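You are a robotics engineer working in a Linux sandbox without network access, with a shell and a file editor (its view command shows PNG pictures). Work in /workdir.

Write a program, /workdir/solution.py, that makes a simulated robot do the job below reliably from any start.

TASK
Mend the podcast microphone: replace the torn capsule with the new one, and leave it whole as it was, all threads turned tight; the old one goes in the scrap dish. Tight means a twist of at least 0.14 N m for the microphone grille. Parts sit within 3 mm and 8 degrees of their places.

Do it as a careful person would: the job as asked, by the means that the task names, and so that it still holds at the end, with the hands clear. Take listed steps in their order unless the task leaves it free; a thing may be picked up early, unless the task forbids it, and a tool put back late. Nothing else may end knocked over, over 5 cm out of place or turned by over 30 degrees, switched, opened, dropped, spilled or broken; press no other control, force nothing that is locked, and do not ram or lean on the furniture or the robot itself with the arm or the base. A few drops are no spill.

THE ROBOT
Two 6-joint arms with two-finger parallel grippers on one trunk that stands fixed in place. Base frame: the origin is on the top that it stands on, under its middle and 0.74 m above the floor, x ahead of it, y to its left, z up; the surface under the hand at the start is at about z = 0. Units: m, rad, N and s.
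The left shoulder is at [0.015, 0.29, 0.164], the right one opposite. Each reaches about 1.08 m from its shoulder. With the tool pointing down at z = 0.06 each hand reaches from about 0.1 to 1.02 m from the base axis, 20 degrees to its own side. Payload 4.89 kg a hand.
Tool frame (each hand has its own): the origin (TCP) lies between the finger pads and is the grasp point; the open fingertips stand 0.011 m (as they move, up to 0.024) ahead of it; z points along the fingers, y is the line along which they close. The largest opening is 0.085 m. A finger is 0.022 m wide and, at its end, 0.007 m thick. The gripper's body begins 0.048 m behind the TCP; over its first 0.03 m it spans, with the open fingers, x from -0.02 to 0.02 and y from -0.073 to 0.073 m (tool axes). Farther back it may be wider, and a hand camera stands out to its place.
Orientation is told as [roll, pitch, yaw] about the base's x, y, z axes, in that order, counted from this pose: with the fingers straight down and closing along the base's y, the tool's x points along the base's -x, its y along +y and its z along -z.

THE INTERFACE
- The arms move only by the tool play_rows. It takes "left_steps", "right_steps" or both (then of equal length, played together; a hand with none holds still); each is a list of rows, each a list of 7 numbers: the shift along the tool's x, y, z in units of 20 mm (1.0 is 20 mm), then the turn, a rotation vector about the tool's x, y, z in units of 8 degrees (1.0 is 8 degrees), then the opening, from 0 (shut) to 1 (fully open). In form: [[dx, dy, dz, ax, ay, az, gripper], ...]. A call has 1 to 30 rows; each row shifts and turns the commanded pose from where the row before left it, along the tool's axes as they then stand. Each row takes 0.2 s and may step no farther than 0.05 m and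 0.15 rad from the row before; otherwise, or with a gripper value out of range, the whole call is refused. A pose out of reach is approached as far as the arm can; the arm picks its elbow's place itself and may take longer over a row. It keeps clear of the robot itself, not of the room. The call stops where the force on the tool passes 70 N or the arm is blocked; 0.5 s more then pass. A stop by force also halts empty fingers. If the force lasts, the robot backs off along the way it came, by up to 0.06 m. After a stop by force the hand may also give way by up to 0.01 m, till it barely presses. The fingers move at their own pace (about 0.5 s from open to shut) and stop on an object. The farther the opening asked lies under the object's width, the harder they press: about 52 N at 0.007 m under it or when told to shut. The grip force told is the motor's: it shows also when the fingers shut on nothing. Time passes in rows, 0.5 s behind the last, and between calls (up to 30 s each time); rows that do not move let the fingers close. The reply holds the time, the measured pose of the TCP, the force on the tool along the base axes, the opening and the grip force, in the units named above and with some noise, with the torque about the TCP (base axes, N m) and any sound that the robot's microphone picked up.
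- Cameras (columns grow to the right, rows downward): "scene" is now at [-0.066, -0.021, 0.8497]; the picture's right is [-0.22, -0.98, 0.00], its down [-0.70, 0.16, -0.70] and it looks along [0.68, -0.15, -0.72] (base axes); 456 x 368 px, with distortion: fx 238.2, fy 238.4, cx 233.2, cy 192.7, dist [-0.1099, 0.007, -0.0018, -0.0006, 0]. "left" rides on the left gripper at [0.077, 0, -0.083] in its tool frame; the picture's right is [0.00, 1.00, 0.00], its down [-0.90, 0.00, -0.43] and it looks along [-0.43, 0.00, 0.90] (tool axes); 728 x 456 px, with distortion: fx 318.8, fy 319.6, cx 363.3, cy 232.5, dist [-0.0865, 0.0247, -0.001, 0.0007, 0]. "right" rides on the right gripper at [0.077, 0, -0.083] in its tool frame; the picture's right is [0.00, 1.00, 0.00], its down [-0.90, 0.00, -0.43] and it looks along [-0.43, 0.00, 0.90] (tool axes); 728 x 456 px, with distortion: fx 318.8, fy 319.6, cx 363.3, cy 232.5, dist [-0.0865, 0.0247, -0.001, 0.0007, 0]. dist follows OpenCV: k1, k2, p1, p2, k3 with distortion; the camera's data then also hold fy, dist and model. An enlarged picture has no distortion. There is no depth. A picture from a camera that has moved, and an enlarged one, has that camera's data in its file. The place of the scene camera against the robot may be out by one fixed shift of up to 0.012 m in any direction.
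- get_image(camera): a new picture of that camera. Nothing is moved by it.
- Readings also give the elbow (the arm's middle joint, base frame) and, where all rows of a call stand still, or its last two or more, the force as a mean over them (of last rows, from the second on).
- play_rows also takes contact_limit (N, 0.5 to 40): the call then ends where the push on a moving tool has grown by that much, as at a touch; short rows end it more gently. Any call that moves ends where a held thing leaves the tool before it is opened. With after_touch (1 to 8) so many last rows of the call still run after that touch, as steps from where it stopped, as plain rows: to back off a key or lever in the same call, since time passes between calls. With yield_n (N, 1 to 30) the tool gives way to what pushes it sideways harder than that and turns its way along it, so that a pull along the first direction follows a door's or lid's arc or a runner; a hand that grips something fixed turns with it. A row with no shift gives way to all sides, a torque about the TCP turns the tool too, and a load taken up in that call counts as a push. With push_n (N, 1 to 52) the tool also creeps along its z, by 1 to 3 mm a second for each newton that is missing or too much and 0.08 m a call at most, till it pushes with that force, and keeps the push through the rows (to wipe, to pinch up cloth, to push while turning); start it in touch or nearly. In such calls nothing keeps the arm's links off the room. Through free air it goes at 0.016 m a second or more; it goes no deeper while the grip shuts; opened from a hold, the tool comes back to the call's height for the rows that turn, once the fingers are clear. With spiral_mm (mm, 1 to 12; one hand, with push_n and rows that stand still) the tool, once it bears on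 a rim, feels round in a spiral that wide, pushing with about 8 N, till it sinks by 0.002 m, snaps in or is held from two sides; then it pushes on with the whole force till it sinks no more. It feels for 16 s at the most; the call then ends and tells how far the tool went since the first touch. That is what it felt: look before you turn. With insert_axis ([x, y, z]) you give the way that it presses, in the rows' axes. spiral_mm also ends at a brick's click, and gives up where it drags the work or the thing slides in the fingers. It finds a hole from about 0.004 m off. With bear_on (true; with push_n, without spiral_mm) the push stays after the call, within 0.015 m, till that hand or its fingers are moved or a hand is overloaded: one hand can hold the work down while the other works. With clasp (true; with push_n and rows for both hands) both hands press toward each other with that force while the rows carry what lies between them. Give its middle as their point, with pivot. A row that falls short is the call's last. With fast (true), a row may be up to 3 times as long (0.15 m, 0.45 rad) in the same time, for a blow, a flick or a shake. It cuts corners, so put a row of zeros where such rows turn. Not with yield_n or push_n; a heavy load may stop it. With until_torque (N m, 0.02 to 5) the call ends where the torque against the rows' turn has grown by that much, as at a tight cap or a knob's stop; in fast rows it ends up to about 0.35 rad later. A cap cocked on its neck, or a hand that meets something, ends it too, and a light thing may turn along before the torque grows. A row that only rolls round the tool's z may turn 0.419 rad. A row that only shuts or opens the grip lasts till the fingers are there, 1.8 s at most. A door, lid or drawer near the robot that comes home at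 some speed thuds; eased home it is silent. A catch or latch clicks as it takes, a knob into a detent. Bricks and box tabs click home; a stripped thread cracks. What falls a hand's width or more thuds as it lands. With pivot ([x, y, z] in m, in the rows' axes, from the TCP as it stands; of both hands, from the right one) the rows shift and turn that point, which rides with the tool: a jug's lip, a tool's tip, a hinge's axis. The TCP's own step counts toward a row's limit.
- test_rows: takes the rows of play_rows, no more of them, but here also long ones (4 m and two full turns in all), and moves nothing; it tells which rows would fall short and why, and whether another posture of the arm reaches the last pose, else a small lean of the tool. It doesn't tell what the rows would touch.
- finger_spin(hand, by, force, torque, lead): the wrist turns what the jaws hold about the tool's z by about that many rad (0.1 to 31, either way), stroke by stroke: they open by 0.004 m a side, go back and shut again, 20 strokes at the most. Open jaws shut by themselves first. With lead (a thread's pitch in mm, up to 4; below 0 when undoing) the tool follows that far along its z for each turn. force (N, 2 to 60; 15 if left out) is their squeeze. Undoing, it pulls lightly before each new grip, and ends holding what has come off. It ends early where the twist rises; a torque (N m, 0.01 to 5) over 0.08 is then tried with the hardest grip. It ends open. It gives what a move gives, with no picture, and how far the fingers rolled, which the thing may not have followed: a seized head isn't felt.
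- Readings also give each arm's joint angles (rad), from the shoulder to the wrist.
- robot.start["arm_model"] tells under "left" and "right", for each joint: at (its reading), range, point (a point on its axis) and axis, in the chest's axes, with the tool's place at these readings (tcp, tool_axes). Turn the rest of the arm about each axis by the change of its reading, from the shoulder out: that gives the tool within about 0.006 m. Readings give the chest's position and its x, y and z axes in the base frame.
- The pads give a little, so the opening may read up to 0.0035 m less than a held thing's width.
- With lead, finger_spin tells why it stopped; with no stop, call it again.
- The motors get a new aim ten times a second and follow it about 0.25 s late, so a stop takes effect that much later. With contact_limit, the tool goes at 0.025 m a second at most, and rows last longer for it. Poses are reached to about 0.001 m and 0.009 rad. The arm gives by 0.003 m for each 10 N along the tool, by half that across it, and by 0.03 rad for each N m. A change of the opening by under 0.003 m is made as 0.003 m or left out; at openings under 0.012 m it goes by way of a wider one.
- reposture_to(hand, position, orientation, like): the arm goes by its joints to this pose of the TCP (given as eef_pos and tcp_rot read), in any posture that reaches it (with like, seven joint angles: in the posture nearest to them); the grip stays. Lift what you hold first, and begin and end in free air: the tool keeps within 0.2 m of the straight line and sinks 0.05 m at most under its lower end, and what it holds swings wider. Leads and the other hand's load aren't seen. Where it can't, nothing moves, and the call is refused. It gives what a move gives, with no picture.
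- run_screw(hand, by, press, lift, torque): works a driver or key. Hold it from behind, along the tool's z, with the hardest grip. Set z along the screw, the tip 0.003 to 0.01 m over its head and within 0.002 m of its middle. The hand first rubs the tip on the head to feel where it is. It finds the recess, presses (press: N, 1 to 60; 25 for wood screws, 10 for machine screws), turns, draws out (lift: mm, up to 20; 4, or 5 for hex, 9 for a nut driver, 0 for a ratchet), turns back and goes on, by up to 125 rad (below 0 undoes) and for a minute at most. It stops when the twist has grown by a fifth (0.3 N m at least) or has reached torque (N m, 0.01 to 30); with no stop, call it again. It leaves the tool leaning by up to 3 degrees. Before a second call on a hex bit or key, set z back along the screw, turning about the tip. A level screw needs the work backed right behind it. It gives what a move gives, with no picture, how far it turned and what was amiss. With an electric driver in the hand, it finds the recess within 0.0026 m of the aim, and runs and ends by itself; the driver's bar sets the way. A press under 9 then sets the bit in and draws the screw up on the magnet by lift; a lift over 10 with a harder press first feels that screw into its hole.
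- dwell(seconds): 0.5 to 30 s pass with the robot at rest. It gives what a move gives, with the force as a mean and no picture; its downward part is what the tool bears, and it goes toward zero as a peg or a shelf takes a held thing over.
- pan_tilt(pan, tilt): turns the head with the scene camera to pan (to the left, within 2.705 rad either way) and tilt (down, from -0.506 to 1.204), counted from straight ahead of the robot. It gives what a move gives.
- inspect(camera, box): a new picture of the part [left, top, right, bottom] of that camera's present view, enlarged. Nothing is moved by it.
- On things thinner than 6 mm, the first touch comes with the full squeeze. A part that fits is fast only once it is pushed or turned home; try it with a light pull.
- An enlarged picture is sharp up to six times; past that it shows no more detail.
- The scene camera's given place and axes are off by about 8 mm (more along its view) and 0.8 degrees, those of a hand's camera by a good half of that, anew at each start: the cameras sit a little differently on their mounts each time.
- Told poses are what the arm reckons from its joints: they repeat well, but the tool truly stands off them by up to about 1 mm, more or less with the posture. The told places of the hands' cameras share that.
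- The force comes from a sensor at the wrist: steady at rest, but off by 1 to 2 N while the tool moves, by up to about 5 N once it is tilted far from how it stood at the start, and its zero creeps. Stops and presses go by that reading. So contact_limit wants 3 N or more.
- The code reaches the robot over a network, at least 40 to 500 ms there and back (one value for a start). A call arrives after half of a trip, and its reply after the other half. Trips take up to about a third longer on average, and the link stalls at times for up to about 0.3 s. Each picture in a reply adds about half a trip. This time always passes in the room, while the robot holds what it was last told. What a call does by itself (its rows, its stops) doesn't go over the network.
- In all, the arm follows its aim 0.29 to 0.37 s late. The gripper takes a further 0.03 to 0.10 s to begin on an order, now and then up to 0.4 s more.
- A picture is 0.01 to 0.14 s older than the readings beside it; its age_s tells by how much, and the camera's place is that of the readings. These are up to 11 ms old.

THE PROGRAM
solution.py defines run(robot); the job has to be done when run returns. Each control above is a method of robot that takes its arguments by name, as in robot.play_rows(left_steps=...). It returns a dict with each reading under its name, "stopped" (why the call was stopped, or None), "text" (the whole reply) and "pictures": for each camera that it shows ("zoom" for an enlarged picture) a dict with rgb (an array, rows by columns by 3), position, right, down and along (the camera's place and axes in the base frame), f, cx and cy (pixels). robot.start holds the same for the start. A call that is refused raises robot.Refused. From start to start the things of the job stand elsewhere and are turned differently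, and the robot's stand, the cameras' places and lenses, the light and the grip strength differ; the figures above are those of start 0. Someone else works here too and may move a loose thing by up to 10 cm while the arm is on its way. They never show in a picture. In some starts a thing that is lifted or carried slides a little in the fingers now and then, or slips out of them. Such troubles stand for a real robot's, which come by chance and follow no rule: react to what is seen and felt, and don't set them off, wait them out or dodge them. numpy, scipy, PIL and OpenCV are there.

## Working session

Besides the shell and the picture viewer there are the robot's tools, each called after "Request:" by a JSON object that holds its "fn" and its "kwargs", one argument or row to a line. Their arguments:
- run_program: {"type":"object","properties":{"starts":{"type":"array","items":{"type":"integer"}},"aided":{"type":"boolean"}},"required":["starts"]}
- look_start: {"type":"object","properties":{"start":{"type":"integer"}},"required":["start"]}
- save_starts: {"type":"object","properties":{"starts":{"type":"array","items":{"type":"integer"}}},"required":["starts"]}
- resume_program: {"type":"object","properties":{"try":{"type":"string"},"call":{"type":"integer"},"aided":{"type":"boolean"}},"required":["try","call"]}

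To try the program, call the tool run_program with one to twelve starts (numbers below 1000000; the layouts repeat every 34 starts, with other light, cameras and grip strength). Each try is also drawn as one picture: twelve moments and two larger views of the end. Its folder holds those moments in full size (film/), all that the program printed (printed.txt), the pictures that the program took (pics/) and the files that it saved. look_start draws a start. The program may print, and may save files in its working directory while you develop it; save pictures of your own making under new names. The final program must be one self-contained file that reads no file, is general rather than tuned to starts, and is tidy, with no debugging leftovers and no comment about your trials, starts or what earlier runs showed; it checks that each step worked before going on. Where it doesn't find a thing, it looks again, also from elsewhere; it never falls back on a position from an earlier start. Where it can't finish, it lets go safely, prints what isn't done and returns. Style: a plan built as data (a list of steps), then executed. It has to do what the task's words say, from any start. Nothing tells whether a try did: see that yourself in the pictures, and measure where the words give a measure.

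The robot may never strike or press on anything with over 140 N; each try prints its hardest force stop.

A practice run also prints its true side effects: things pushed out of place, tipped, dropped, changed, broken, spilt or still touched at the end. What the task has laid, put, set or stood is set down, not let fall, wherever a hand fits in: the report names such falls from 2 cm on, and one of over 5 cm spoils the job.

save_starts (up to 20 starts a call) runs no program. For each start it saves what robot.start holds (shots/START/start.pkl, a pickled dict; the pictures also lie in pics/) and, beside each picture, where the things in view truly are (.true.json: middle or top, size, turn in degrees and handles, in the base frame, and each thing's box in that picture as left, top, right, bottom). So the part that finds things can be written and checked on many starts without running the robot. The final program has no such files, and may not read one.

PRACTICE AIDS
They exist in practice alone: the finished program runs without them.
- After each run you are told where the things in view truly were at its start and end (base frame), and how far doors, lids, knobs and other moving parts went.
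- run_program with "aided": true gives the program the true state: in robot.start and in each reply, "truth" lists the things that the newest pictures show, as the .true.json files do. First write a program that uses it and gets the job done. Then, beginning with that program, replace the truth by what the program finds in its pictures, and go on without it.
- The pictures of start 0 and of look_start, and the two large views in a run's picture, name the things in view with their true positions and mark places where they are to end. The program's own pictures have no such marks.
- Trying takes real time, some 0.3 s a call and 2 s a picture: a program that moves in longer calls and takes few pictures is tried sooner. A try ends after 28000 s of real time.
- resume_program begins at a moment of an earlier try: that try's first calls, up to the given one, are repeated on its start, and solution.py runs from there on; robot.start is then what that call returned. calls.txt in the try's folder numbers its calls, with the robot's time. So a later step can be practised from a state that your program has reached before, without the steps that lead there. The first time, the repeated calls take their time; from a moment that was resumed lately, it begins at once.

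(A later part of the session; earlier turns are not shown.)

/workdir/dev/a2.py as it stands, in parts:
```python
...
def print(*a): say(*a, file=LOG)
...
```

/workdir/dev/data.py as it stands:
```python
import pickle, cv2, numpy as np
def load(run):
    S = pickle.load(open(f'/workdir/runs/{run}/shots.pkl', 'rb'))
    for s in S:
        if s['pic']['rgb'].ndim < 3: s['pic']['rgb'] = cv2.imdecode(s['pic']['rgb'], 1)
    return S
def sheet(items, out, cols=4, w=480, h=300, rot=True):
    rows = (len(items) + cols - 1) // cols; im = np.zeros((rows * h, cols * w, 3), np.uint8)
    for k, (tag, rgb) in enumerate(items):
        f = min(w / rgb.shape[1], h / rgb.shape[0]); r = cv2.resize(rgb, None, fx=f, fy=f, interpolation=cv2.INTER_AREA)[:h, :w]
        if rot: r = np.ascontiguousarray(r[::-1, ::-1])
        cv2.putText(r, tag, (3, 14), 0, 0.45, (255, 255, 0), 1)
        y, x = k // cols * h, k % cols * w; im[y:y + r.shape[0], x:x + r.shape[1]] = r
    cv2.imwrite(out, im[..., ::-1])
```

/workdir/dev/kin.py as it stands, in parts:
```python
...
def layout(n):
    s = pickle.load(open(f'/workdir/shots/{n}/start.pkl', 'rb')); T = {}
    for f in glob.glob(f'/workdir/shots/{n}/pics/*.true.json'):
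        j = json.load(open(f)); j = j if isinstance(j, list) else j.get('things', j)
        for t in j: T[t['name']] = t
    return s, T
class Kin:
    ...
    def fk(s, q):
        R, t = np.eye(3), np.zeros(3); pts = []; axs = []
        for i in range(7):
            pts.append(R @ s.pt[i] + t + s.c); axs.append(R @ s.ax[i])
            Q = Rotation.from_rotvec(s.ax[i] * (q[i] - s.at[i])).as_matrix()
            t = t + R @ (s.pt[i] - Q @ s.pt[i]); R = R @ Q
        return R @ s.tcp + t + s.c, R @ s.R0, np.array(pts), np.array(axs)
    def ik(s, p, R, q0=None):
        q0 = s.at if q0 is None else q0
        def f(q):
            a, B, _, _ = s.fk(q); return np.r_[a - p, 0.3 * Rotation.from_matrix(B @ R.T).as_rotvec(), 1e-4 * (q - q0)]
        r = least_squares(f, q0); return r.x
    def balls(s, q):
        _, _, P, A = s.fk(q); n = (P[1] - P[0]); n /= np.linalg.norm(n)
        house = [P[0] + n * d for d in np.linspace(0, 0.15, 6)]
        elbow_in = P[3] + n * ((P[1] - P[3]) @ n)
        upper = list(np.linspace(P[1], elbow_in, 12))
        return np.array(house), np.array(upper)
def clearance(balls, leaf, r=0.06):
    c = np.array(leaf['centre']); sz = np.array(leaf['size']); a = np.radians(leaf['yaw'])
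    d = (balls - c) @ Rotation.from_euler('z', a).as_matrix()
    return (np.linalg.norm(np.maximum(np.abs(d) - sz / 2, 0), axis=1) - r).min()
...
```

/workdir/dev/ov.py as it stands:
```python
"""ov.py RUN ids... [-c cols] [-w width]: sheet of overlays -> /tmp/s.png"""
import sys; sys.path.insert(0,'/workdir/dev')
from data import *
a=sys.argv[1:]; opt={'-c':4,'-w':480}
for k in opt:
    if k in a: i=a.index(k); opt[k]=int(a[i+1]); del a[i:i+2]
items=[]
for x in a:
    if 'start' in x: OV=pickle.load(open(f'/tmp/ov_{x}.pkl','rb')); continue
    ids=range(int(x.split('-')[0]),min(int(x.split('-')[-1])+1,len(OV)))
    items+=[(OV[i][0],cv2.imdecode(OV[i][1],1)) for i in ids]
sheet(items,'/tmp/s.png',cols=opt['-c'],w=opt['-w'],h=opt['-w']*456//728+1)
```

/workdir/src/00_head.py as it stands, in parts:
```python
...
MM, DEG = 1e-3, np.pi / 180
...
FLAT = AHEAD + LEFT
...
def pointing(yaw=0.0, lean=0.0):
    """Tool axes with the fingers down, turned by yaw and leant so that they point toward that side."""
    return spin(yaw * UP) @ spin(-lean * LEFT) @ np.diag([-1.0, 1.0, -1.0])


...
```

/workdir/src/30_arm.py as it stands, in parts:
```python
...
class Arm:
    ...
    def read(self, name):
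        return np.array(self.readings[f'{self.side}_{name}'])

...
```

```bash
cd /workdir; for s in 41 12 33 38; do echo start $s; grep -E "^==|!!|> " /tmp/log_028_start$s.txt | awk '/== pick_up pop/{c++} c>=1' | head -12 | cut -c1-150; done
```

```text
start 41
== pick_up pop screen t341.3
  > confirm ov[41] pop screen ag [0.87] err [-0.1 -0.4 -0.0] yaw -0.1/1 tilt 0.2/0
  > confirm ov[42] grille ag [0.8] err [-0.9 -0.4 -0.0] yaw 175.4/-27 tilt 0.4/0
  > confirm ov[43] foam ag [0.83] err [-2.0 -0.8 -0.0] yaw -90.5/-88 tilt 0.2/0
  > confirm ov[44] pop screen ag [0.06] err [-32.7  99.3   6.0] yaw -0.1/-243 tilt 0.2/90
!! Setback in the step "put on the pop screen": the pop screen is not where it was.
== seek pop screen t356.9
  > discover ov[45] pop screen ag [0.33] err [  2.5 -10.4   6.0] yaw 0.0/-243 tilt 0.0/90
  > discover ov[46] pop screen ag [0.67] err [-0.7 -0.3 -0.0] yaw -62.0/-243 tilt 90.0/90
== pick_up pop screen t361.2
  > confirm ov[47] pop screen ag [0.68] err [-0.3 -0.2 -0.0] yaw -62.9/-243 tilt 90.0/90
  > confirm ov[48] grille ag [0.88] err [-0.4 -0.1 -0.0] yaw 175.4/-27 tilt 0.4/0
start 12
== pick_up pop screen t355.4
  > confirm ov[41] pop screen ag [0.87] err [ 0.9  0.3 -0.0] yaw 0.5/1 tilt 0.0/0
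  > confirm ov[42] grille ag [0.78] err [-0.3  0.4 -0.0] yaw 176.1/-25 tilt 0.4/0
  > confirm ov[43] foam ag [0.83] err [-0.2  0.3 -0.0] yaw -89.7/-84 tilt 0.3/0
  > confirm ov[44] pop screen ag [0.11] err [-58.4  45.0  -0.0] yaw 0.5/-4 tilt 0.0/0
!! Setback in the step "put on the pop screen": the pop screen is not where it was.
== seek pop screen t371.7
  > discover ov[45] pop screen ag [0.8] err [-0.4 -0.4  0.0] yaw -0.0/-4 tilt 0.0/0
  > discover ov[46] pop screen ag [0.43] err [ 0.4  0.8 -6.0] yaw -149.5/-4 tilt 90.0/0
== pick_up pop screen t376.6
  > confirm ov[47] pop screen ag [0.86] err [ 0.4 -0.6  0.0] yaw -0.0/-4 tilt 0.0/0
  > confirm ov[48] grille ag [0.77] err [-0.3 -0.1 -0.0] yaw 176.2/-25 tilt 0.4/0
start 33
== pick_up pop screen t348.7
  > confirm ov[42] pop screen ag [0.86] err [ 0.2 -0.1 -0.0] yaw -0.1/1 tilt 0.2/0
  > confirm ov[43] grille ag [0.8] err [-0.4 -0.6 -0.0] yaw 179.5/-29 tilt 0.2/0
  > confirm ov[44] foam ag [0.84] err [-1.6 -0.5 -0.0] yaw -89.7/-88 tilt 0.3/0
  > confirm ov[45] dish ag [0.75] err [-1.4  1.1 -0.0] yaw 2.2/0 tilt 0.0/0
  > confirm ov[46] pop screen ag [0.12] err [-76.9 -42.8  -0.0] yaw -0.1/0 tilt 0.2/0
!! Setback in the step "put on the pop screen": the pop screen is not where it was.
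== seek pop screen t364.4
  > discover ov[47] pop screen ag [0.76] err [-0.1  0.4 -0.0] yaw -0.0/0 tilt 0.0/0
  > discover ov[48] pop screen ag [0.53] err [ 5.0  1.3 -6.0] yaw -105.1/0 tilt 90.0/0
== pick_up pop screen t369.1
  > confirm ov[49] pop screen ag [0.86] err [ 0.2  0.1 -0.0] yaw 0.0/0 tilt 0.0/0
start 38
== pick_up pop screen t412.9
  > confirm ov[41] pop screen ag [0.87] err [ 1.0 -1.1 -0.0] yaw 0.5/2 tilt 0.1/0
  > confirm ov[42] grille ag [0.79] err [-0.3 -0.9 -0.0] yaw 179.9/-27 tilt 0.1/0
  > confirm ov[43] foam ag [0.83] err [-0.3 -1.2 -0.0] yaw -90.5/-88 tilt 0.1/0
  > confirm ov[44] dish ag [0.73] err [-0.5  1.4 -0.0] yaw 1.0/0 tilt 0.0/0
  > confirm ov[45] pop screen ag [0.06] err [-74.1 -30.9  -0.0] yaw 0.5/6 tilt 0.1/0
!! Setback in the step "put on the pop screen": the pop screen is not where it was.
== seek pop screen t432.0
  > discover ov[46] pop screen ag [0.79] err [ 0.3 -0.8 -0.0] yaw 0.0/6 tilt 0.0/0
  > discover ov[47] pop screen ag [0.38] err [ 4.8  2.4 -6.0] yaw -104.7/6 tilt 90.0/0
== pick_up pop screen t437.3
  > confirm ov[48] pop screen ag [0.86] err [ 0.5 -0.9 -0.0] yaw 0.0/6 tilt 0.0/0
```

```bash
cd /workdir; for s in 37 12; do grep -B9 "does not go on" /tmp/log_028_start$s.txt | cut -c1-190; done
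```

```text
   . #269 t424.0 r n2 [0.5888, -0.0148, 0.2503] [-0.005, 0.0, -0.005] F [0.0, 0.4, -0.3] Tz 0.01 w 0.0381 g 17.9  
  > measure ov[55, 56] mic [-0.5 -0.3  0.0] y | pop screen 0.83 [0.82, 0.84] err [0.1 0.4 0.2] yaw 30.1/32 tilt 0.1/0
   . #272 t426.9 r n3 [0.5888, -0.0149, 0.2169] [-0.005, -0.002, -0.005] F [0.4, 0.2, 0.4] Tz 0.03 w 0.0381 g 18.1  
   . #273 t428.1 r n2 [0.589, -0.0139, 0.2157] [-0.005, -0.002, 0.003] F [-0.7, 0.8, 0.0] Tz 0.02 w 0.0381 g 18.4  
  > measure ov[57, 58] mic [-0.2 -0.0  0.0] y | pop screen 0.89 [0.85, 0.92] err [ 0.1  0.7 -0.1] yaw 30.5/32 tilt 0.1/0
   . #276 t431.8 r n2 [0.5898, -0.014, 0.2136] [-0.005, -0.002, 0.003] F [-0.6, 0.6, -0.1] Tz 0.02 w 0.0381 g 17.9  
   . #277 t432.9 r n2 [0.5894, -0.015, 0.2136] [-0.005, -0.002, 0.003] F [-0.5, 1.5, 0.2] Tz 0.02 w 0.0381 g 17.8  
   . #278 t435.8 r n11 [0.5891, -0.0147, 0.1738] [-0.005, -0.002, 0.003] F [0.1, 0.9, 0.0] Tz 0.01 w 0.0381 g 18.2  row 11 (right hand): the force on the tool changed by as much as
   . #279 t437.0 r n3 [0.5892, -0.0148, 0.1719] [-0.009, -0.002, 0.004] F [0.0, 2.1, -0.6] Tz 0.0 w 0.0381 g 18.3  row 3 (right hand): the force on the tool changed by as much as 
!! Setback in the step "put on the pop screen": the pop screen does not go on.
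   . #237 t405.7 r n2 [0.5912, 0.0376, 0.25] [0.002, -0.002, 0.002] F [-0.2, 0.3, -0.4] Tz -0.01 w 0.0375 g 19.4  
  > measure ov[54, 55] mic [ 0.9 -0.0  0.0] y | pop screen 0.83 [0.82, 0.84] err [ 0.6 -0.1 -0.0] yaw 14.8/11 tilt 0.3/0
   . #240 t408.7 r n3 [0.591, 0.0361, 0.2125] [0.002, -0.002, 0.002] F [0.2, 1.0, 0.4] Tz 0.01 w 0.0375 g 19.2  
   . #241 t409.9 r n2 [0.5919, 0.0356, 0.2136] [0.002, -0.002, 0.002] F [0.3, 0.4, -0.2] Tz 0.0 w 0.0375 g 18.7  
  > measure ov[56, 57] mic [0.7 0.2 0.0] yaw  | pop screen 0.89 [0.86, 0.92] err [0.9 0.5 0.7] yaw 14.8/11 tilt 0.3/0
   . #244 t413.7 r n2 [0.5918, 0.0358, 0.2113] [0.002, -0.002, 0.002] F [0.6, 0.2, 0.7] Tz 0.02 w 0.0375 g 20.0  
   . #245 t415.0 r n2 [0.5916, 0.0349, 0.2113] [-0.011, -0.009, -0.007] F [0.0, 0.1, -0.1] Tz 0.0 w 0.0375 g 19.1  
   . #246 t417.8 r n11 [0.5918, 0.0354, 0.1709] [-0.011, -0.009, -0.007] F [0.5, 0.4, -0.6] Tz -0.01 w 0.0375 g 18.8  row 11 (right hand): the force on the tool changed by as much as
   . #247 t419.1 r n3 [0.5917, 0.0353, 0.1688] [-0.009, -0.009, -0.007] F [0.2, 1.8, -1.4] Tz -0.01 w 0.0375 g 19.5  row 3 (right hand): the force on the tool changed by as much as 
!! Setback in the step "put on the pop screen": the pop screen does not go on.
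```

```bash
cd /workdir; cat > /tmp/q.py <<'E'
import pickle,sys,numpy as np,glob
for run,a,b in (('028_start41',341,358),('028_start12',355,372)):
    start,calls=pickle.load(open(f'/workdir/runs/{run}/rec.pkl','rb'))
    for i,(n,k,r) in enumerate(calls,1):
        if n=='play_rows' and a<=r['time']<=b:
            T={t['name']:t for t in r['truth'] if 'centre' in t}
            print(i,r['time'],'L' if 'left_steps' in k else 'R',r['right_eef_pos'],r['right_tcp_rot'][2],r['left_eef_pos'],[(T[n]['centre'],T[n]['tilt']) for n in('inner pop screen','microphone grille') if n in T],r.get('heard') or '')
E
python3 /tmp/q.py; python3 dev/ov.py 028_start41 41 44 46 47 -c 2 -w 700
```

```text
209 341.3 R [0.5898, 0.0345, 0.2227] -0.002 [0.5904, 0.171, 0.1813] [([0.443, 0.028, 0.043], 0)] 
212 346.0 L [0.5898, 0.0345, 0.2227] -0.002 [0.6374, 0.4337, 0.3633] [([0.443, 0.028, 0.043], 0)] 
213 348.1 R [0.4438, 0.1388, 0.2223] -0.002 [0.6376, 0.4333, 0.3633] [([0.443, 0.028, 0.043], 0)] 
214 349.3 R [0.444, 0.1387, 0.2223] -0.002 [0.6376, 0.4333, 0.3633] [([0.443, 0.028, 0.043], 0)] 
216 351.4 R [0.4437, 0.1384, 0.1083] -0.518 [0.6376, 0.4333, 0.3633] [([0.488, 0.069, 0.042], 36), ([0.443, 0.028, 0.043], 0)] 
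217 352.5 R [0.444, 0.1385, 0.1073] -0.527 [0.6376, 0.4332, 0.3633] [([0.486, 0.038, 0.029], 90), ([0.443, 0.028, 0.043], 0)] 
219 354.6 R [0.444, 0.1385, 0.1073] -0.527 [0.6376, 0.4332, 0.3633] [([0.486, 0.038, 0.029], 90), ([0.443, 0.028, 0.043], 0)] 
220 356.9 R [0.4436, 0.1397, 0.2596] -0.527 [0.6376, 0.4333, 0.3633] [([0.486, 0.038, 0.029], 90), ([0.443, 0.028, 0.043], 0)] 
206 355.4 R [0.5917, 0.0363, 0.2217] 0.0 [0.5926, 0.1735, 0.182] [([0.446, 0.032, 0.043], 0)] 
209 360.1 L [0.5917, 0.0363, 0.2217] 0.0 [0.6421, 0.4373, 0.3614] [([0.446, 0.032, 0.043], 0)] 
210 362.4 R [0.4445, 0.1387, 0.2217] 0.0 [0.6423, 0.4374, 0.3612] [([0.446, 0.032, 0.043], 0)] 
211 363.6 R [0.446, 0.1392, 0.2216] 0.0 [0.6424, 0.4373, 0.3613] [([0.446, 0.032, 0.043], 0)] 
213 366.3 R [0.4463, 0.1389, 0.1083] -0.783 [0.6424, 0.4374, 0.3613] [([0.504, 0.09, 0.035], 0), ([0.446, 0.032, 0.043], 0)] 
214 367.6 R [0.4463, 0.1388, 0.1084] -0.783 [0.6424, 0.4374, 0.3613] [([0.504, 0.09, 0.035], 0), ([0.446, 0.032, 0.043], 0)] 
216 369.2 R [0.4463, 0.1388, 0.1083] -0.783 [0.6424, 0.4373, 0.3613] [([0.504, 0.09, 0.035], 0), ([0.446, 0.032, 0.043], 0)] 
217 371.7 R [0.446, 0.1392, 0.2594] -0.783 [0.6424, 0.4373, 0.3613] [([0.504, 0.09, 0.035], 0), ([0.446, 0.032, 0.043], 0)] 
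```

View /tmp/s.png

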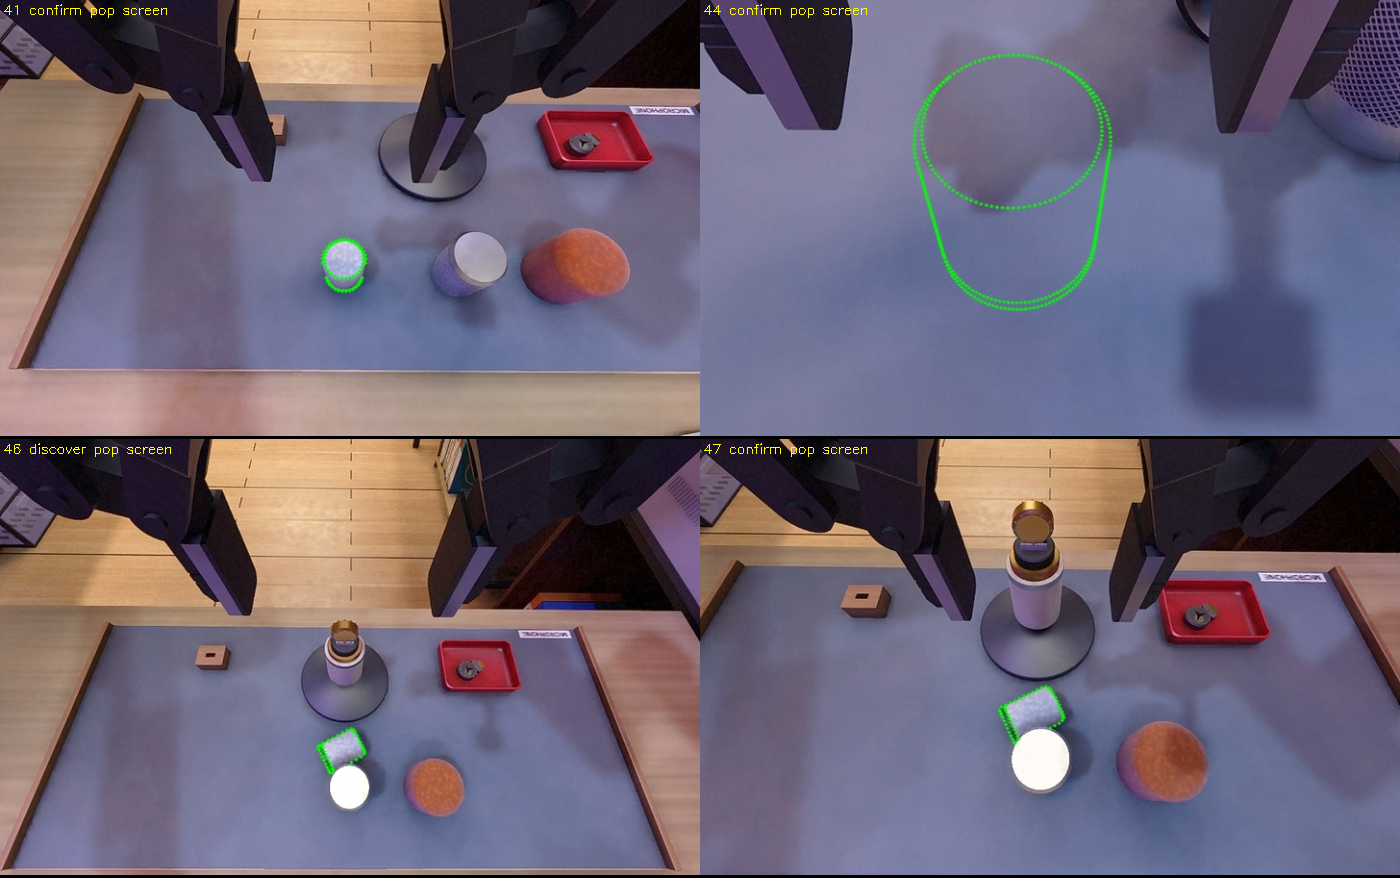

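```bash
cd /workdir; cat dev/kin.py; python3 - <<'E'
import json,glob,collections,numpy as np
c=collections.Counter(); P=[]
for f in glob.glob('/workdir/shots/*/pics/*.true.json'):
    d=json.load(open(f)); L=d if isinstance(d,list) else d.get('things') or d
    m=[t for t in L if t['name']=='podcast microphone']
    for t in L:
        if 'leaflet' in t['name'] and m: c[(tuple(t['size']),t.get('tilt'))]+=1; P.append([*t['centre'],*m[0]['centre'][:2],t['yaw']])
print(c); P=np.array(P); print(P.min(0),P.max(0),(P[:,3]-P[:,0]).min(),collections.Counter(P[:,3]))
E
```

```text
import pickle, json, glob, numpy as np
from scipy.spatial.transform import Rotation
from scipy.optimize import least_squares
DOWN = np.diag([-1.0, 1.0, -1.0])
def pose(yaw=0.0, pitch=0.0, roll=0.0): return Rotation.from_euler('xyz', [roll, pitch, yaw]).as_matrix() @ DOWN
def layout(n):
    s = pickle.load(open(f'/workdir/shots/{n}/start.pkl', 'rb')); T = {}
    for f in glob.glob(f'/workdir/shots/{n}/pics/*.true.json'):
        j = json.load(open(f)); j = j if isinstance(j, list) else j.get('things', j)
        for t in j: T[t['name']] = t
    return s, T
class Kin:
    def __init__(s, st, side):
        m = st['arm_model'][side]; s.at = np.array(m['at']); s.ax = np.array(m['axis']); s.pt = np.array(m['point']); s.tcp = np.array(m['tcp']); s.R0 = np.array(m['tool_axes']).T
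        s.c = np.array(st['chest position']); s.side = side
    def fk(s, q):
        R, t = np.eye(3), np.zeros(3); pts = []; axs = []
        for i in range(7):
            pts.append(R @ s.pt[i] + t + s.c); axs.append(R @ s.ax[i])
            Q = Rotation.from_rotvec(s.ax[i] * (q[i] - s.at[i])).as_matrix()
            t = t + R @ (s.pt[i] - Q @ s.pt[i]); R = R @ Q
        return R @ s.tcp + t + s.c, R @ s.R0, np.array(pts), np.array(axs)
    def ik(s, p, R, q0=None):
        q0 = s.at if q0 is None else q0
        def f(q):
            a, B, _, _ = s.fk(q); return np.r_[a - p, 0.3 * Rotation.from_matrix(B @ R.T).as_rotvec(), 1e-4 * (q - q0)]
        r = least_squares(f, q0); return r.x
    def balls(s, q):
        _, _, P, A = s.fk(q); n = (P[1] - P[0]); n /= np.linalg.norm(n)
        house = [P[0] + n * d for d in np.linspace(0, 0.15, 6)]
        elbow_in = P[3] + n * ((P[1] - P[3]) @ n)
        upper = list(np.linspace(P[1], elbow_in, 12))
        return np.array(house), np.array(upper)
def clearance(balls, leaf, r=0.06):
    c = np.array(leaf['centre']); sz = np.array(leaf['size']); a = np.radians(leaf['yaw'])
    d = (balls - c) @ Rotation.from_euler('z', a).as_matrix()
    return (np.linalg.norm(np.maximum(np.abs(d) - sz / 2, 0), axis=1) - r).min()
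if __name__ == '__main__':
    for n in range(34):
        s, T = layout(n); l = T.get('microphone leaflet'); m = T.get('podcast microphone') or T.get('foam windscreen')
        out = [n, m['centre'][:2], l and (l['centre'], l['size'], l['yaw']), np.round(s['chest position'], 3).tolist()]
        for side in ('right', 'left'):
            k = Kin(s, side); out += [round(k.at[0], 2), l and round(clearance(k.balls(k.at)[0], l), 3)]
        print(*out)
Counter({((0.42, 0.193, 0.265), 0): 45})
[ 0.175 -0.202  0.133  0.54  -0.115 81.   ] [ 2.39e-01  1.90e-02  1.33e-01  5.90e-01 -1.50e-02  9.90e+01] 0.351 Counter({np.float64(0.59): 36, np.float64(0.54): 9})
```

```bash
cd /workdir; cat > /tmp/k2.py <<'E'
import sys; sys.path.insert(0,'/workdir/dev')
from kin import *
exec(open('/workdir/src/00_head.py').read())
np.set_printoptions(precision=0,suppress=True,linewidth=200)
L=[layout(n) for n in range(34)]; L=[(s,T) for s,T in L if 'microphone leaflet' in T]
def test(tag,off,yaw,lean):
    res=[]
    for s,T in L[::2]:
        m=np.array((T.get('podcast microphone') or T.get('foam windscreen'))['centre']); k=Kin(s,'right'); q=k.at
        for f in (0.25,0.5,0.75,1): q=k.ik(m*FLAT+off,pointing(f*yaw*DEG,f*lean*DEG),q)
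        h,u=k.balls(q); p,R,P,A=k.fk(q); l=T['microphone leaflet']
        fore=np.linspace(P[3],P[4],10); wr=np.vstack([np.linspace(P[4],P[5],4),np.linspace(P[5],P[6],4),np.linspace(P[6],p-0.1*R[:,2],4)])
        res.append([clearance(h,l)*1e3,clearance(u,l)*1e3,clearance(fore,l,0.045)*1e3,clearance(wr,l,0.045)*1e3,P[4:,2].min()*1e3,q[0]/DEG,q[5]/DEG,q[6]/DEG,np.linalg.norm(p-m*FLAT-off)*1e3])
    res=np.array(res); print(f'{tag:10s}{off} {yaw} {lean}'.ljust(42),res.min(0)[:5],res[:,5:].mean(0))
    return P,p
np.set_printoptions(precision=2,suppress=True,linewidth=200)
print('house upper fore wrist lowz | q0 q5 q6 err')
for y in (-0.105,0,0.105): test('park',np.array([-0.14,y,0.045]),0,0)
test('spare',np.array([0.025,0.2,0.06]),0,30); test('dish',np.array([0.02,-0.2,0.04]),115,-30); test('mic',np.array([0,0,0.16]),0,30)
for yaw in (90,-90,60,-60,120):
  for y in (-0.15,0.15):
    for lean in (-45,45): P,p=test('flip',np.array([-0.14,y,0.04]),yaw,lean)
print(P-p)
E
python3 /tmp/k2.py 2>&1 | sed 's/\.[0-9][0-9] / /g' | cut -c1-150
```

```text
house upper fore wrist lowz | q0 q5 q6 err
park      [-0 -0.1   0.04] 0 0          [-34 -40  24  -1 187.  ] [18. 90. 18.  0.]
park      [-0  0.    0.04] 0 0          [ -8 -24.8   56   5 187.  ] [29 90.   29  0.  ]
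park      [-0  0.1   0.04] 0 0          [  8 -15.1   68  13 187.  ] [38 90.   38  0.  ]
spare     [0 0.2  0.06] 0 30            [ 14 -38  64  61 182.96] [ 42 109  38   0.  ]
dish      [ 0 -0.2   0.04] 115 -30      [-35 -60.    75  99 162.96] [  16  119 -100    0.  ]
mic       [0.   0.   0.16] 0 30            [ -9 -25  91  49 282.96] [ 28.3  103.7   25   0.  ]
flip      [-0 -0  0.04] 90 -45       [ -4 -31  52  13 140.38] [ 31 127 -49   0.  ]
flip      [-0 -0  0.04] 90 45        [-60.   -60.    51 -14 140.39] [ -12   46 -106    0.  ]
flip      [-0  0  0.04] 90 -45       [ 18 -31  45  53 140.38] [ 50 116 -29   0.  ]
flip      [-0  0  0.04] 90 45        [-13 -54  18   8 140.39] [ 27  51 -54   0.  ]
flip      [-0 -0  0.04] -90 -45      [-60.   -60.    51 -15 140.38] [-12  46  73   0.  ]
flip      [-0 -0  0.04] -90 45       [ -4 -31  52  13 140.39] [ 31 127 130   0.  ]
flip      [-0  0  0.04] -90 -45      [-13 -54  18   8 140.38] [ 27  51 125   0.  ]
flip      [-0  0  0.04] -90 45       [ 18 -31  45  53 140.39] [ 50 116 150   0.  ]
flip      [-0 -0  0.04] 60 -45       [-15 -52 103 103 140.38] [ 25 113 -26   0.  ]
flip      [-0 -0  0.04] 60 45        [-60.   -60.    35 -45.   140.39] [-11  48 -64   0.  ]
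flip      [-0  0  0.04] 60 -45       [ 15 -53  37 118 140.38] [ 45 100 -10   0.  ]
flip      [-0  0  0.04] 60 45        [ -0 -40.9  -21 -45.   140.39] [ 34  72 -18   0.  ]
flip      [-0 -0  0.04] -60 -45      [-60.   -60.    88  78 140.38] [-7 55 43  0.  ]
flip      [-0 -0  0.04] -60 45       [ -1 -23 -20 -45.   140.39] [ 34 134  96   0.  ]
flip      [-0  0  0.04] -60 -45      [-14 -57  71  82 140.38] [25 45 83  0.  ]
flip      [-0  0  0.04] -60 45       [ 20  -2  17.5  -27 140.39] [ 55.1 129.8 123.5   0. ]
flip      [-0 -0  0.04] 120 -45      [ -1 -23 -20 -45.   140.38] [ 34 134 -83   0.  ]
flip      [-0 -0  0.04] 120 45       [-60.   -60.    88  78 140.39] [  -7   55 -136    0.  ]
flip      [-0  0  0.04] 120 -45      [ 20  -2  17 -27 140.38] [ 55.1 129.8 -56.5   0. ]
flip      [-0  0  0.04] 120 45       [-14 -57  71  82 140.39] [ 25  45 -96   0.  ]
[[-0 -0  0.12]
 [-0 -0  0.12]
 [-0 -0  0.12]
 [-0 -0  0.47]
 [ 0 -0  0.17]
 [-0.   -0.2   0.17]
 [ 0 -0  0.1 ]]
```

```bash
cd /workdir; ls; wc -l src/*.py; ls runs 2>/dev/null | tail -20; cat src/00_head.py src/10_vision.py
```

```text
dev
pics
runs
shots
solution.py
src
start0
   77 src/00_head.py
  245 src/10_vision.py
  110 src/20_things.py
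  216 src/30_arm.py
  236 src/40_bench.py
  371 src/45_skills.py
   46 src/50_plan.py
 1301 total
025_start29
025_start30
025_start31
025_start32
025_start33
025_start6
026_start12
027_start12
028_start12
028_start30
028_start33
028_start34
028_start35
028_start36
028_start37
028_start38
028_start39
028_start41
028_start42
028_start43
"""Mend the podcast microphone: strip it, swap its capsule and build it up again.

The right hand does the work. The left hand watches from the side and holds the
microphone down when something has to be pulled off it. Things are found by
matching their outlines to the edges in the pictures of the hand cameras.
Lengths are in m, except in the drawings of shapes, which are in mm.
"""
import itertools
from collections import namedtuple
from contextlib import suppress

import cv2
import numpy as np
from scipy.spatial.transform import Rotation

MM, DEG = 1e-3, np.pi / 180
AHEAD, LEFT, UP = np.eye(3)
FLAT = AHEAD + LEFT
STRAIGHT = [0 * UP]
WORKPLACE = 0.55, 0.0                            # the search begins here, well within both arms' reach

SKIN = 0.3 * MM                                  # depth from which a solid hides what lies in it
SIGHT_STEPS = np.r_[np.geomspace(0.006, 0.5, 30), np.linspace(0.52, 0.92, 18)]   # along a line of sight
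END_ON = 0.3                                     # an edge that looks shorter than this share of it is left out
FAINT_EDGE = 0.015                               # slope of the log brightness that counts as half an edge
PIXEL_DOUBT = 3.0                                # spread of one edge point's position

# A way to compare outlines: blur of the picture, slope of half an edge, pixels between points and between trials
Focus = namedtuple('Focus', 'blur slope spacing step')
ROUGH, EVEN, SHARP = Focus(2, FAINT_EDGE, 6, 2.5), Focus(1, FAINT_EDGE, 4, 2), Focus(0.5, 0.12, 3, 1)
NEAR, FAR = (10, 6, 4, 2.5, 2.5), (24, 16, 10, 6, 4, 2.5, 2.5)   # reach of the edge search, round by round


class Setback(Exception):
    """A step went wrong; it may be tried again."""


def spin(vector):
    return Rotation.from_rotvec(vector).as_matrix()


def pointing(yaw=0.0, lean=0.0):
    """Tool axes with the fingers down, turned by yaw and leant so that they point toward that side."""
    return spin(yaw * UP) @ spin(-lean * LEFT) @ np.diag([-1.0, 1.0, -1.0])


def heading(axes):
    """The yaw of a frame whose y axis is about level."""
    return np.arctan2(-axes[0, 1], axes[1, 1])


def wrapped(angle):
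    return (angle + np.pi) % (2 * np.pi) - np.pi


def upright(axes):
    """These axes, with z turned straight up by the shortest way."""
    return Rotation.align_vectors(UP, axes[:, 2])[0].as_matrix() @ axes


def turns_about(axis, degrees):
    return [angle * DEG * axis for angle in degrees]


def apart(a, b):
    """Distance in the level."""
    return np.linalg.norm((a - b)[..., :2], axis=-1)


def grid(spans, step):
    """Middles of the cells, at most a step wide, that fill a box of these half widths."""
    spans = np.asarray(spans, float)
    counts = np.maximum(np.ceil(2 * spans / step), 1).astype(int)
    cells = np.indices(counts).reshape(3, -1).T
    return ((cells + 0.5) / counts * 2 - 1) * spans, spans / counts


# ---------------------------------------------------------------- shapes

class Lathe:
    """A solid of revolution. The profile lists (radius, height, whether a line shows there) from the foot up."""

    def __init__(self, *profile):
        rows = np.array(profile, float)
        self.r, self.z, self.crease = rows[:, 0] * MM, rows[:, 1] * MM, rows[:, 2] > 0

    def holds(self, points):
        height = points[..., 2]
        within = (height > self.z[0] + SKIN) & (height < self.z[-1] - SKIN)
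        return within & (apart(points, 0) < np.interp(height, self.z, self.r) - SKIN)

    def edges(self, eye, spacing):
        """Points and directions of the creases, and of the outline as seen from the eye."""
        r, z = np.r_[0, self.r, 0], np.r_[self.z[0], self.z, self.z[-1]]
        out, up = np.diff(z), -np.diff(r)
        points, directions = [], []
        for i in range(1, len(r) - 1):
            angle = np.linspace(0, 2 * np.pi, int(2 * np.pi * r[i] / spacing) + 8, endpoint=False)
            radial = np.c_[np.cos(angle), np.sin(angle), 0 * angle]
            below, above = (out[k] * (radial @ eye - r[i]) + up[k] * (eye[2] - z[i]) > 0 for k in (i - 1, i))
            seen = below | above if self.crease[i - 1] else below != above
            points.append(r[i] * radial[seen] + z[i] * UP)
            directions.append(np.cross(UP, radial[seen]))
            cosine = (r[i] - up[i] * (eye[2] - z[i]) / max(out[i], 1e-9)) / np.hypot(*eye[:2])
            if out[i] > 0 and abs(cosine) < 1:
                for angle in np.arctan2(eye[1], eye[0]) + np.array([1, -1]) * np.arccos(cosine):
                    radial = np.array([np.cos(angle), np.sin(angle), 0])
                    line = segment(r[i] * radial + z[i] * UP, r[i + 1] * radial + z[i + 1] * UP, spacing)
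                    points.append(line[0])
                    directions.append(line[1])
        return np.vstack(points), np.vstack(directions)


class Block:
    """A box between two corners; a flat one is just a drawn rectangle."""

    def __init__(self, low, high):
        self.low, self.high = np.array(low) * MM, np.array(high) * MM

    def holds(self, points):
        return ((points > self.low + SKIN) & (points < self.high - SKIN)).all(-1)

    def edges(self, eye, spacing):
        corners = np.unique(list(itertools.product(*zip(self.low, self.high))), axis=0)
        lines = [segment(a, b, spacing) for a, b in itertools.combinations(corners, 2) if (a != b).sum() == 1]
        return np.vstack([line[0] for line in lines]), np.vstack([line[1] for line in lines])


class Raised:
    """A solid that stands at some height in its body, and may be turned there."""

    def __init__(self, solid, height, axes=np.eye(3)):
        self.solid, self.shift, self.axes = solid, height * UP, axes

    def holds(self, points):
        return self.solid.holds((points - self.shift) @ self.axes)

    def edges(self, eye, spacing):
        points, directions = self.solid.edges((eye - self.shift) @ self.axes, spacing)
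        return points @ self.axes.T + self.shift, directions @ self.axes.T


def segment(a, b, spacing):
    length = np.linalg.norm(b - a)
    count = int(length / spacing + 0.5)
    share = (np.arange(count)[:, None] + 0.5) / max(count, 1)
    return a + share * (b - a), np.tile((b - a) / length, (count, 1))


class Body:
    """Solids with a common pose. One without solids stands for the error in a camera's told pose."""

    def __init__(self, solids=(), position=(0, 0, 0), axes=np.eye(3), radius=0.0, height=0.0):
        self.solids, self.position, self.axes = list(solids), np.array(position, float), axes
        self.radius, self.height = radius, height

    @property
    def middle(self):
        return self.position + self.height / 2 * self.axes[:, 2]

    @property
    def tilt(self):
        return np.arccos(min(self.axes[2, 2], 1.0))

    def place(self, middle, axes):
        self.position, self.axes = middle - self.height / 2 * axes[:, 2], axes

    def nudged(self, step):
        return self.position + step[:3], spin(step[3:]) @ self.axes

    def holds(self, points):
        local = (points - self.position) @ self.axes
        return np.any([solid.holds(local) for solid in self.solids], axis=0)


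# ---------------------------------------------------------------- seeing

class View:
    """An undistorted picture in which the outlines of bodies are sought."""

    def __init__(self, picture, mount, screens=()):
        self.rgb, self.mount, self.screens = picture['rgb'], mount, list(screens)
        self.origin = np.array(picture['position'])
        self.axes = np.array([picture['right'], picture['down'], picture['along']])
        self.f, self.middle = picture['f'], np.array([picture['cx'], picture['cy']])
        self.size = np.array(self.rgb.shape[1::-1])
        self.tones = np.log(cv2.GaussianBlur(self.rgb.astype(np.float32), (0, 0), 0.9) + 15)
        self.grains = {}

    @property
    def eye(self):
        return self.origin - self.mount.position @ self.mount.axes @ self.axes

    def project(self, points, mount=None):
        shift, turn = mount or (self.mount.position, self.mount.axes)
        q = (points - self.origin) @ (turn @ self.axes).T + shift
        return self.f * q[..., :2] / np.maximum(q[..., 2:], 1e-3) + self.middle

    def shows(self, pixels, margin=2):
        return ((pixels > margin) & (pixels < self.size - 1 - margin)).all(-1)

    def pixel(self, point):
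        """The length that one pixel covers at this point."""
        return np.linalg.norm(point - self.eye) / self.f

    def hidden(self, points, screens):
        rays = points[:, None] + (self.eye - points)[:, None] * SIGHT_STEPS[:, None]
        return np.any([each.holds(rays).any(1) for each in screens], axis=0)

    def faces(self, body):
        """Whether most of the body is in the picture and nothing else is in the way."""
        points = body.middle + grid((body.radius, body.radius, body.height / 2), body.radius / 2)[0] @ body.axes.T
        return np.mean(self.shows(self.project(points)) & ~self.hidden(points, set(self.screens) - {body})) > 0.7

    def outline(self, body, spacing=4):
        """The body's unhidden edge points in its own frame, with the edges' normals in the picture."""
        eye = (self.eye - body.position) @ body.axes
        parts = [solid.edges(eye, spacing * self.pixel(body.middle)) for solid in body.solids]
        local, along = (np.vstack(each) for each in zip(*parts))
        points = local @ body.axes.T + body.position
        tangents = (self.project(points + 1e-4 * along @ body.axes.T) - self.project(points)) / 1e-4
        lengths = np.linalg.norm(tangents, axis=1)
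        seen = (lengths * self.pixel(body.middle) > END_ON) & ~self.hidden(points, {body, *self.screens})
        return local[seen], tangents[seen, ::-1] * [1, -1] / lengths[seen, None]

    def grain(self, focus):
        """Per pixel the doubled angle of the edge there, as a vector that is long only at clear edges."""
        if focus not in self.grains:
            gx, gy = (cv2.Sobel(self.tones, cv2.CV_32F, *order, scale=1 / 8) for order in ((1, 0), (0, 1)))
            xx, yy, xy = (cv2.GaussianBlur(m.sum(2), (0, 0), focus.blur) for m in (gx * gx, gy * gy, gx * gy))
            self.grains[focus] = np.dstack([xx - yy, 2 * xy]) / (xx + yy + focus.slope ** 2)[..., None]
        return self.grains[focus]

    def agreement(self, body, shifts=np.zeros((1, 3)), focus=EVEN):
        """How well the picture's edges follow the body's (1 at best), for each shift of the body."""
        local, normals = self.outline(body, focus.spacing)
        pixels = self.project(local @ body.axes.T + body.position + shifts[:, None])
        shown = self.shows(pixels)
        u, v = np.where(shown[..., None], pixels + 0.5, 0).astype(int).transpose(2, 0, 1)
        doubled = np.c_[normals[:, 0] ** 2 - normals[:, 1] ** 2, 2 * normals[:, 0] * normals[:, 1]]
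        votes = (self.grain(focus)[v, u] * doubled).sum(-1) * shown
        return votes.sum(1) / (np.maximum(shown.sum(1), 0.4 * len(local)) + 40 / focus.spacing)

    def nearest_edges(self, pixels, normals, reach):
        """Signed distance along each normal to the clearest edge within reach, and how clear that is."""
        steps = np.arange(-reach - 1, reach + 1.1, 0.5)
        across = pixels[:, None] + steps[:, None] * normals[:, None]
        tangents = (normals[:, ::-1] * [1, -1])[:, None]
        strips = [(across + k * tangents).astype(np.float32) for k in (-2, -1, 0, 1, 2)]
        tones = np.mean([cv2.remap(self.tones, strip, None, cv2.INTER_LINEAR) for strip in strips], axis=0)
        slope = np.linalg.norm(tones[:, 2:] - tones[:, :-2], axis=2)
        before, at, after, steps = slope[:, :-2], slope[:, 1:-1], slope[:, 2:], steps[2:-2]
        merit = ((at > before) & (at >= after)) * np.sqrt(at) * np.exp(-(steps / reach) ** 2)
        best = np.arange(len(pixels)), merit.argmax(1)
        before, at, after = before[best], at[best], after[best]
        offset = steps[best[1]] + 0.25 * (after - before) / np.maximum(2 * at - before - after, 1e-6)
        return offset, (merit[best] > 0) * at ** 2 / (at ** 2 + FAINT_EDGE ** 2)


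def search(views, body, spans, turns=STRAIGHT, focus=ROUGH, allowed=None, toll=0.0):
    """Shift the body within the spans, and turn it about its middle by one of the turns, to where it agrees best.

    A turn has to gain more agreement than the toll for each of its radians.
    """
    middle, axes, pixel = body.middle, body.axes, views[0].pixel
    best = -1.0, body.position, axes
    tiles, half_tile = grid(spans, 90 * pixel(middle))
    for tile, turn in itertools.product(tiles, turns):
        body.place(middle + tile, spin(turn) @ axes)
        shifts = grid(half_tile, focus.step * pixel(body.middle))[0]
        shifts = shifts[allowed(body.middle + shifts)] if allowed else shifts
        if len(shifts) and views[0].shows(views[0].project(body.middle), -200):
            scores = np.mean([view.agreement(body, shifts, focus) for view in views], axis=0)
            score = scores.max() - toll * np.linalg.norm(turn)
            if score > best[0]:
                best = score, body.position + shifts[scores.argmax()], body.axes
    _, body.position, body.axes = best


def fit(views, bodies, freedom, reaches=NEAR):
    """Move the bodies and mounts named in freedom (spread of shift and turn) till the outlines match."""
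    free = list(freedom)
    spread = np.array([freedom[each] for each in free], float)
    loose = spread > 0
    moved = np.zeros(loose.sum())

    def poses(step):
        steps = np.zeros(spread.shape)
        steps[loose] = step * spread[loose]
        return {each: each.nudged(row) for each, row in zip(free, steps)}

    for reach in reaches:
        marks = []
        for view, body in itertools.product(views, bodies):
            local, normals = view.outline(body)
            pixels = view.project(local @ body.axes.T + body.position)
            shown = view.shows(pixels, reach + 3)
            if shown.any():
                offset, weight = view.nearest_edges(pixels[shown], normals[shown], reach)
                target = (pixels[shown] * normals[shown]).sum(1) + offset
                marks.append((view, body, local[shown], normals[shown], target, weight))
        if not marks:
            return

        def misses(step):
            pose, rows = poses(step), []
            for view, body, local, normals, target, _ in marks:
                position, axes = pose.get(body, (body.position, body.axes))
                pixels = view.project(local @ axes.T + position, pose.get(view.mount))
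                rows.append((pixels * normals).sum(1) - target)
            return np.concatenate(rows)

        step, unit = np.zeros(len(moved)), np.eye(len(moved))
        miss = misses(step)
        slopes = np.array([misses(1e-3 * row) - miss for row in unit]).T / 1e-3
        clear = np.concatenate([mark[-1] for mark in marks])
        for _ in range(8):
            weighted = slopes.T * clear / (1 + ((miss + slopes @ step) / (0.3 * reach)) ** 2) ** 2 / PIXEL_DOUBT ** 2
            step = -np.linalg.solve(weighted @ slopes + unit, weighted @ miss + moved)
        moved += step
        for each, (position, axes) in poses(step).items():
            each.position, each.axes = position, axes
```

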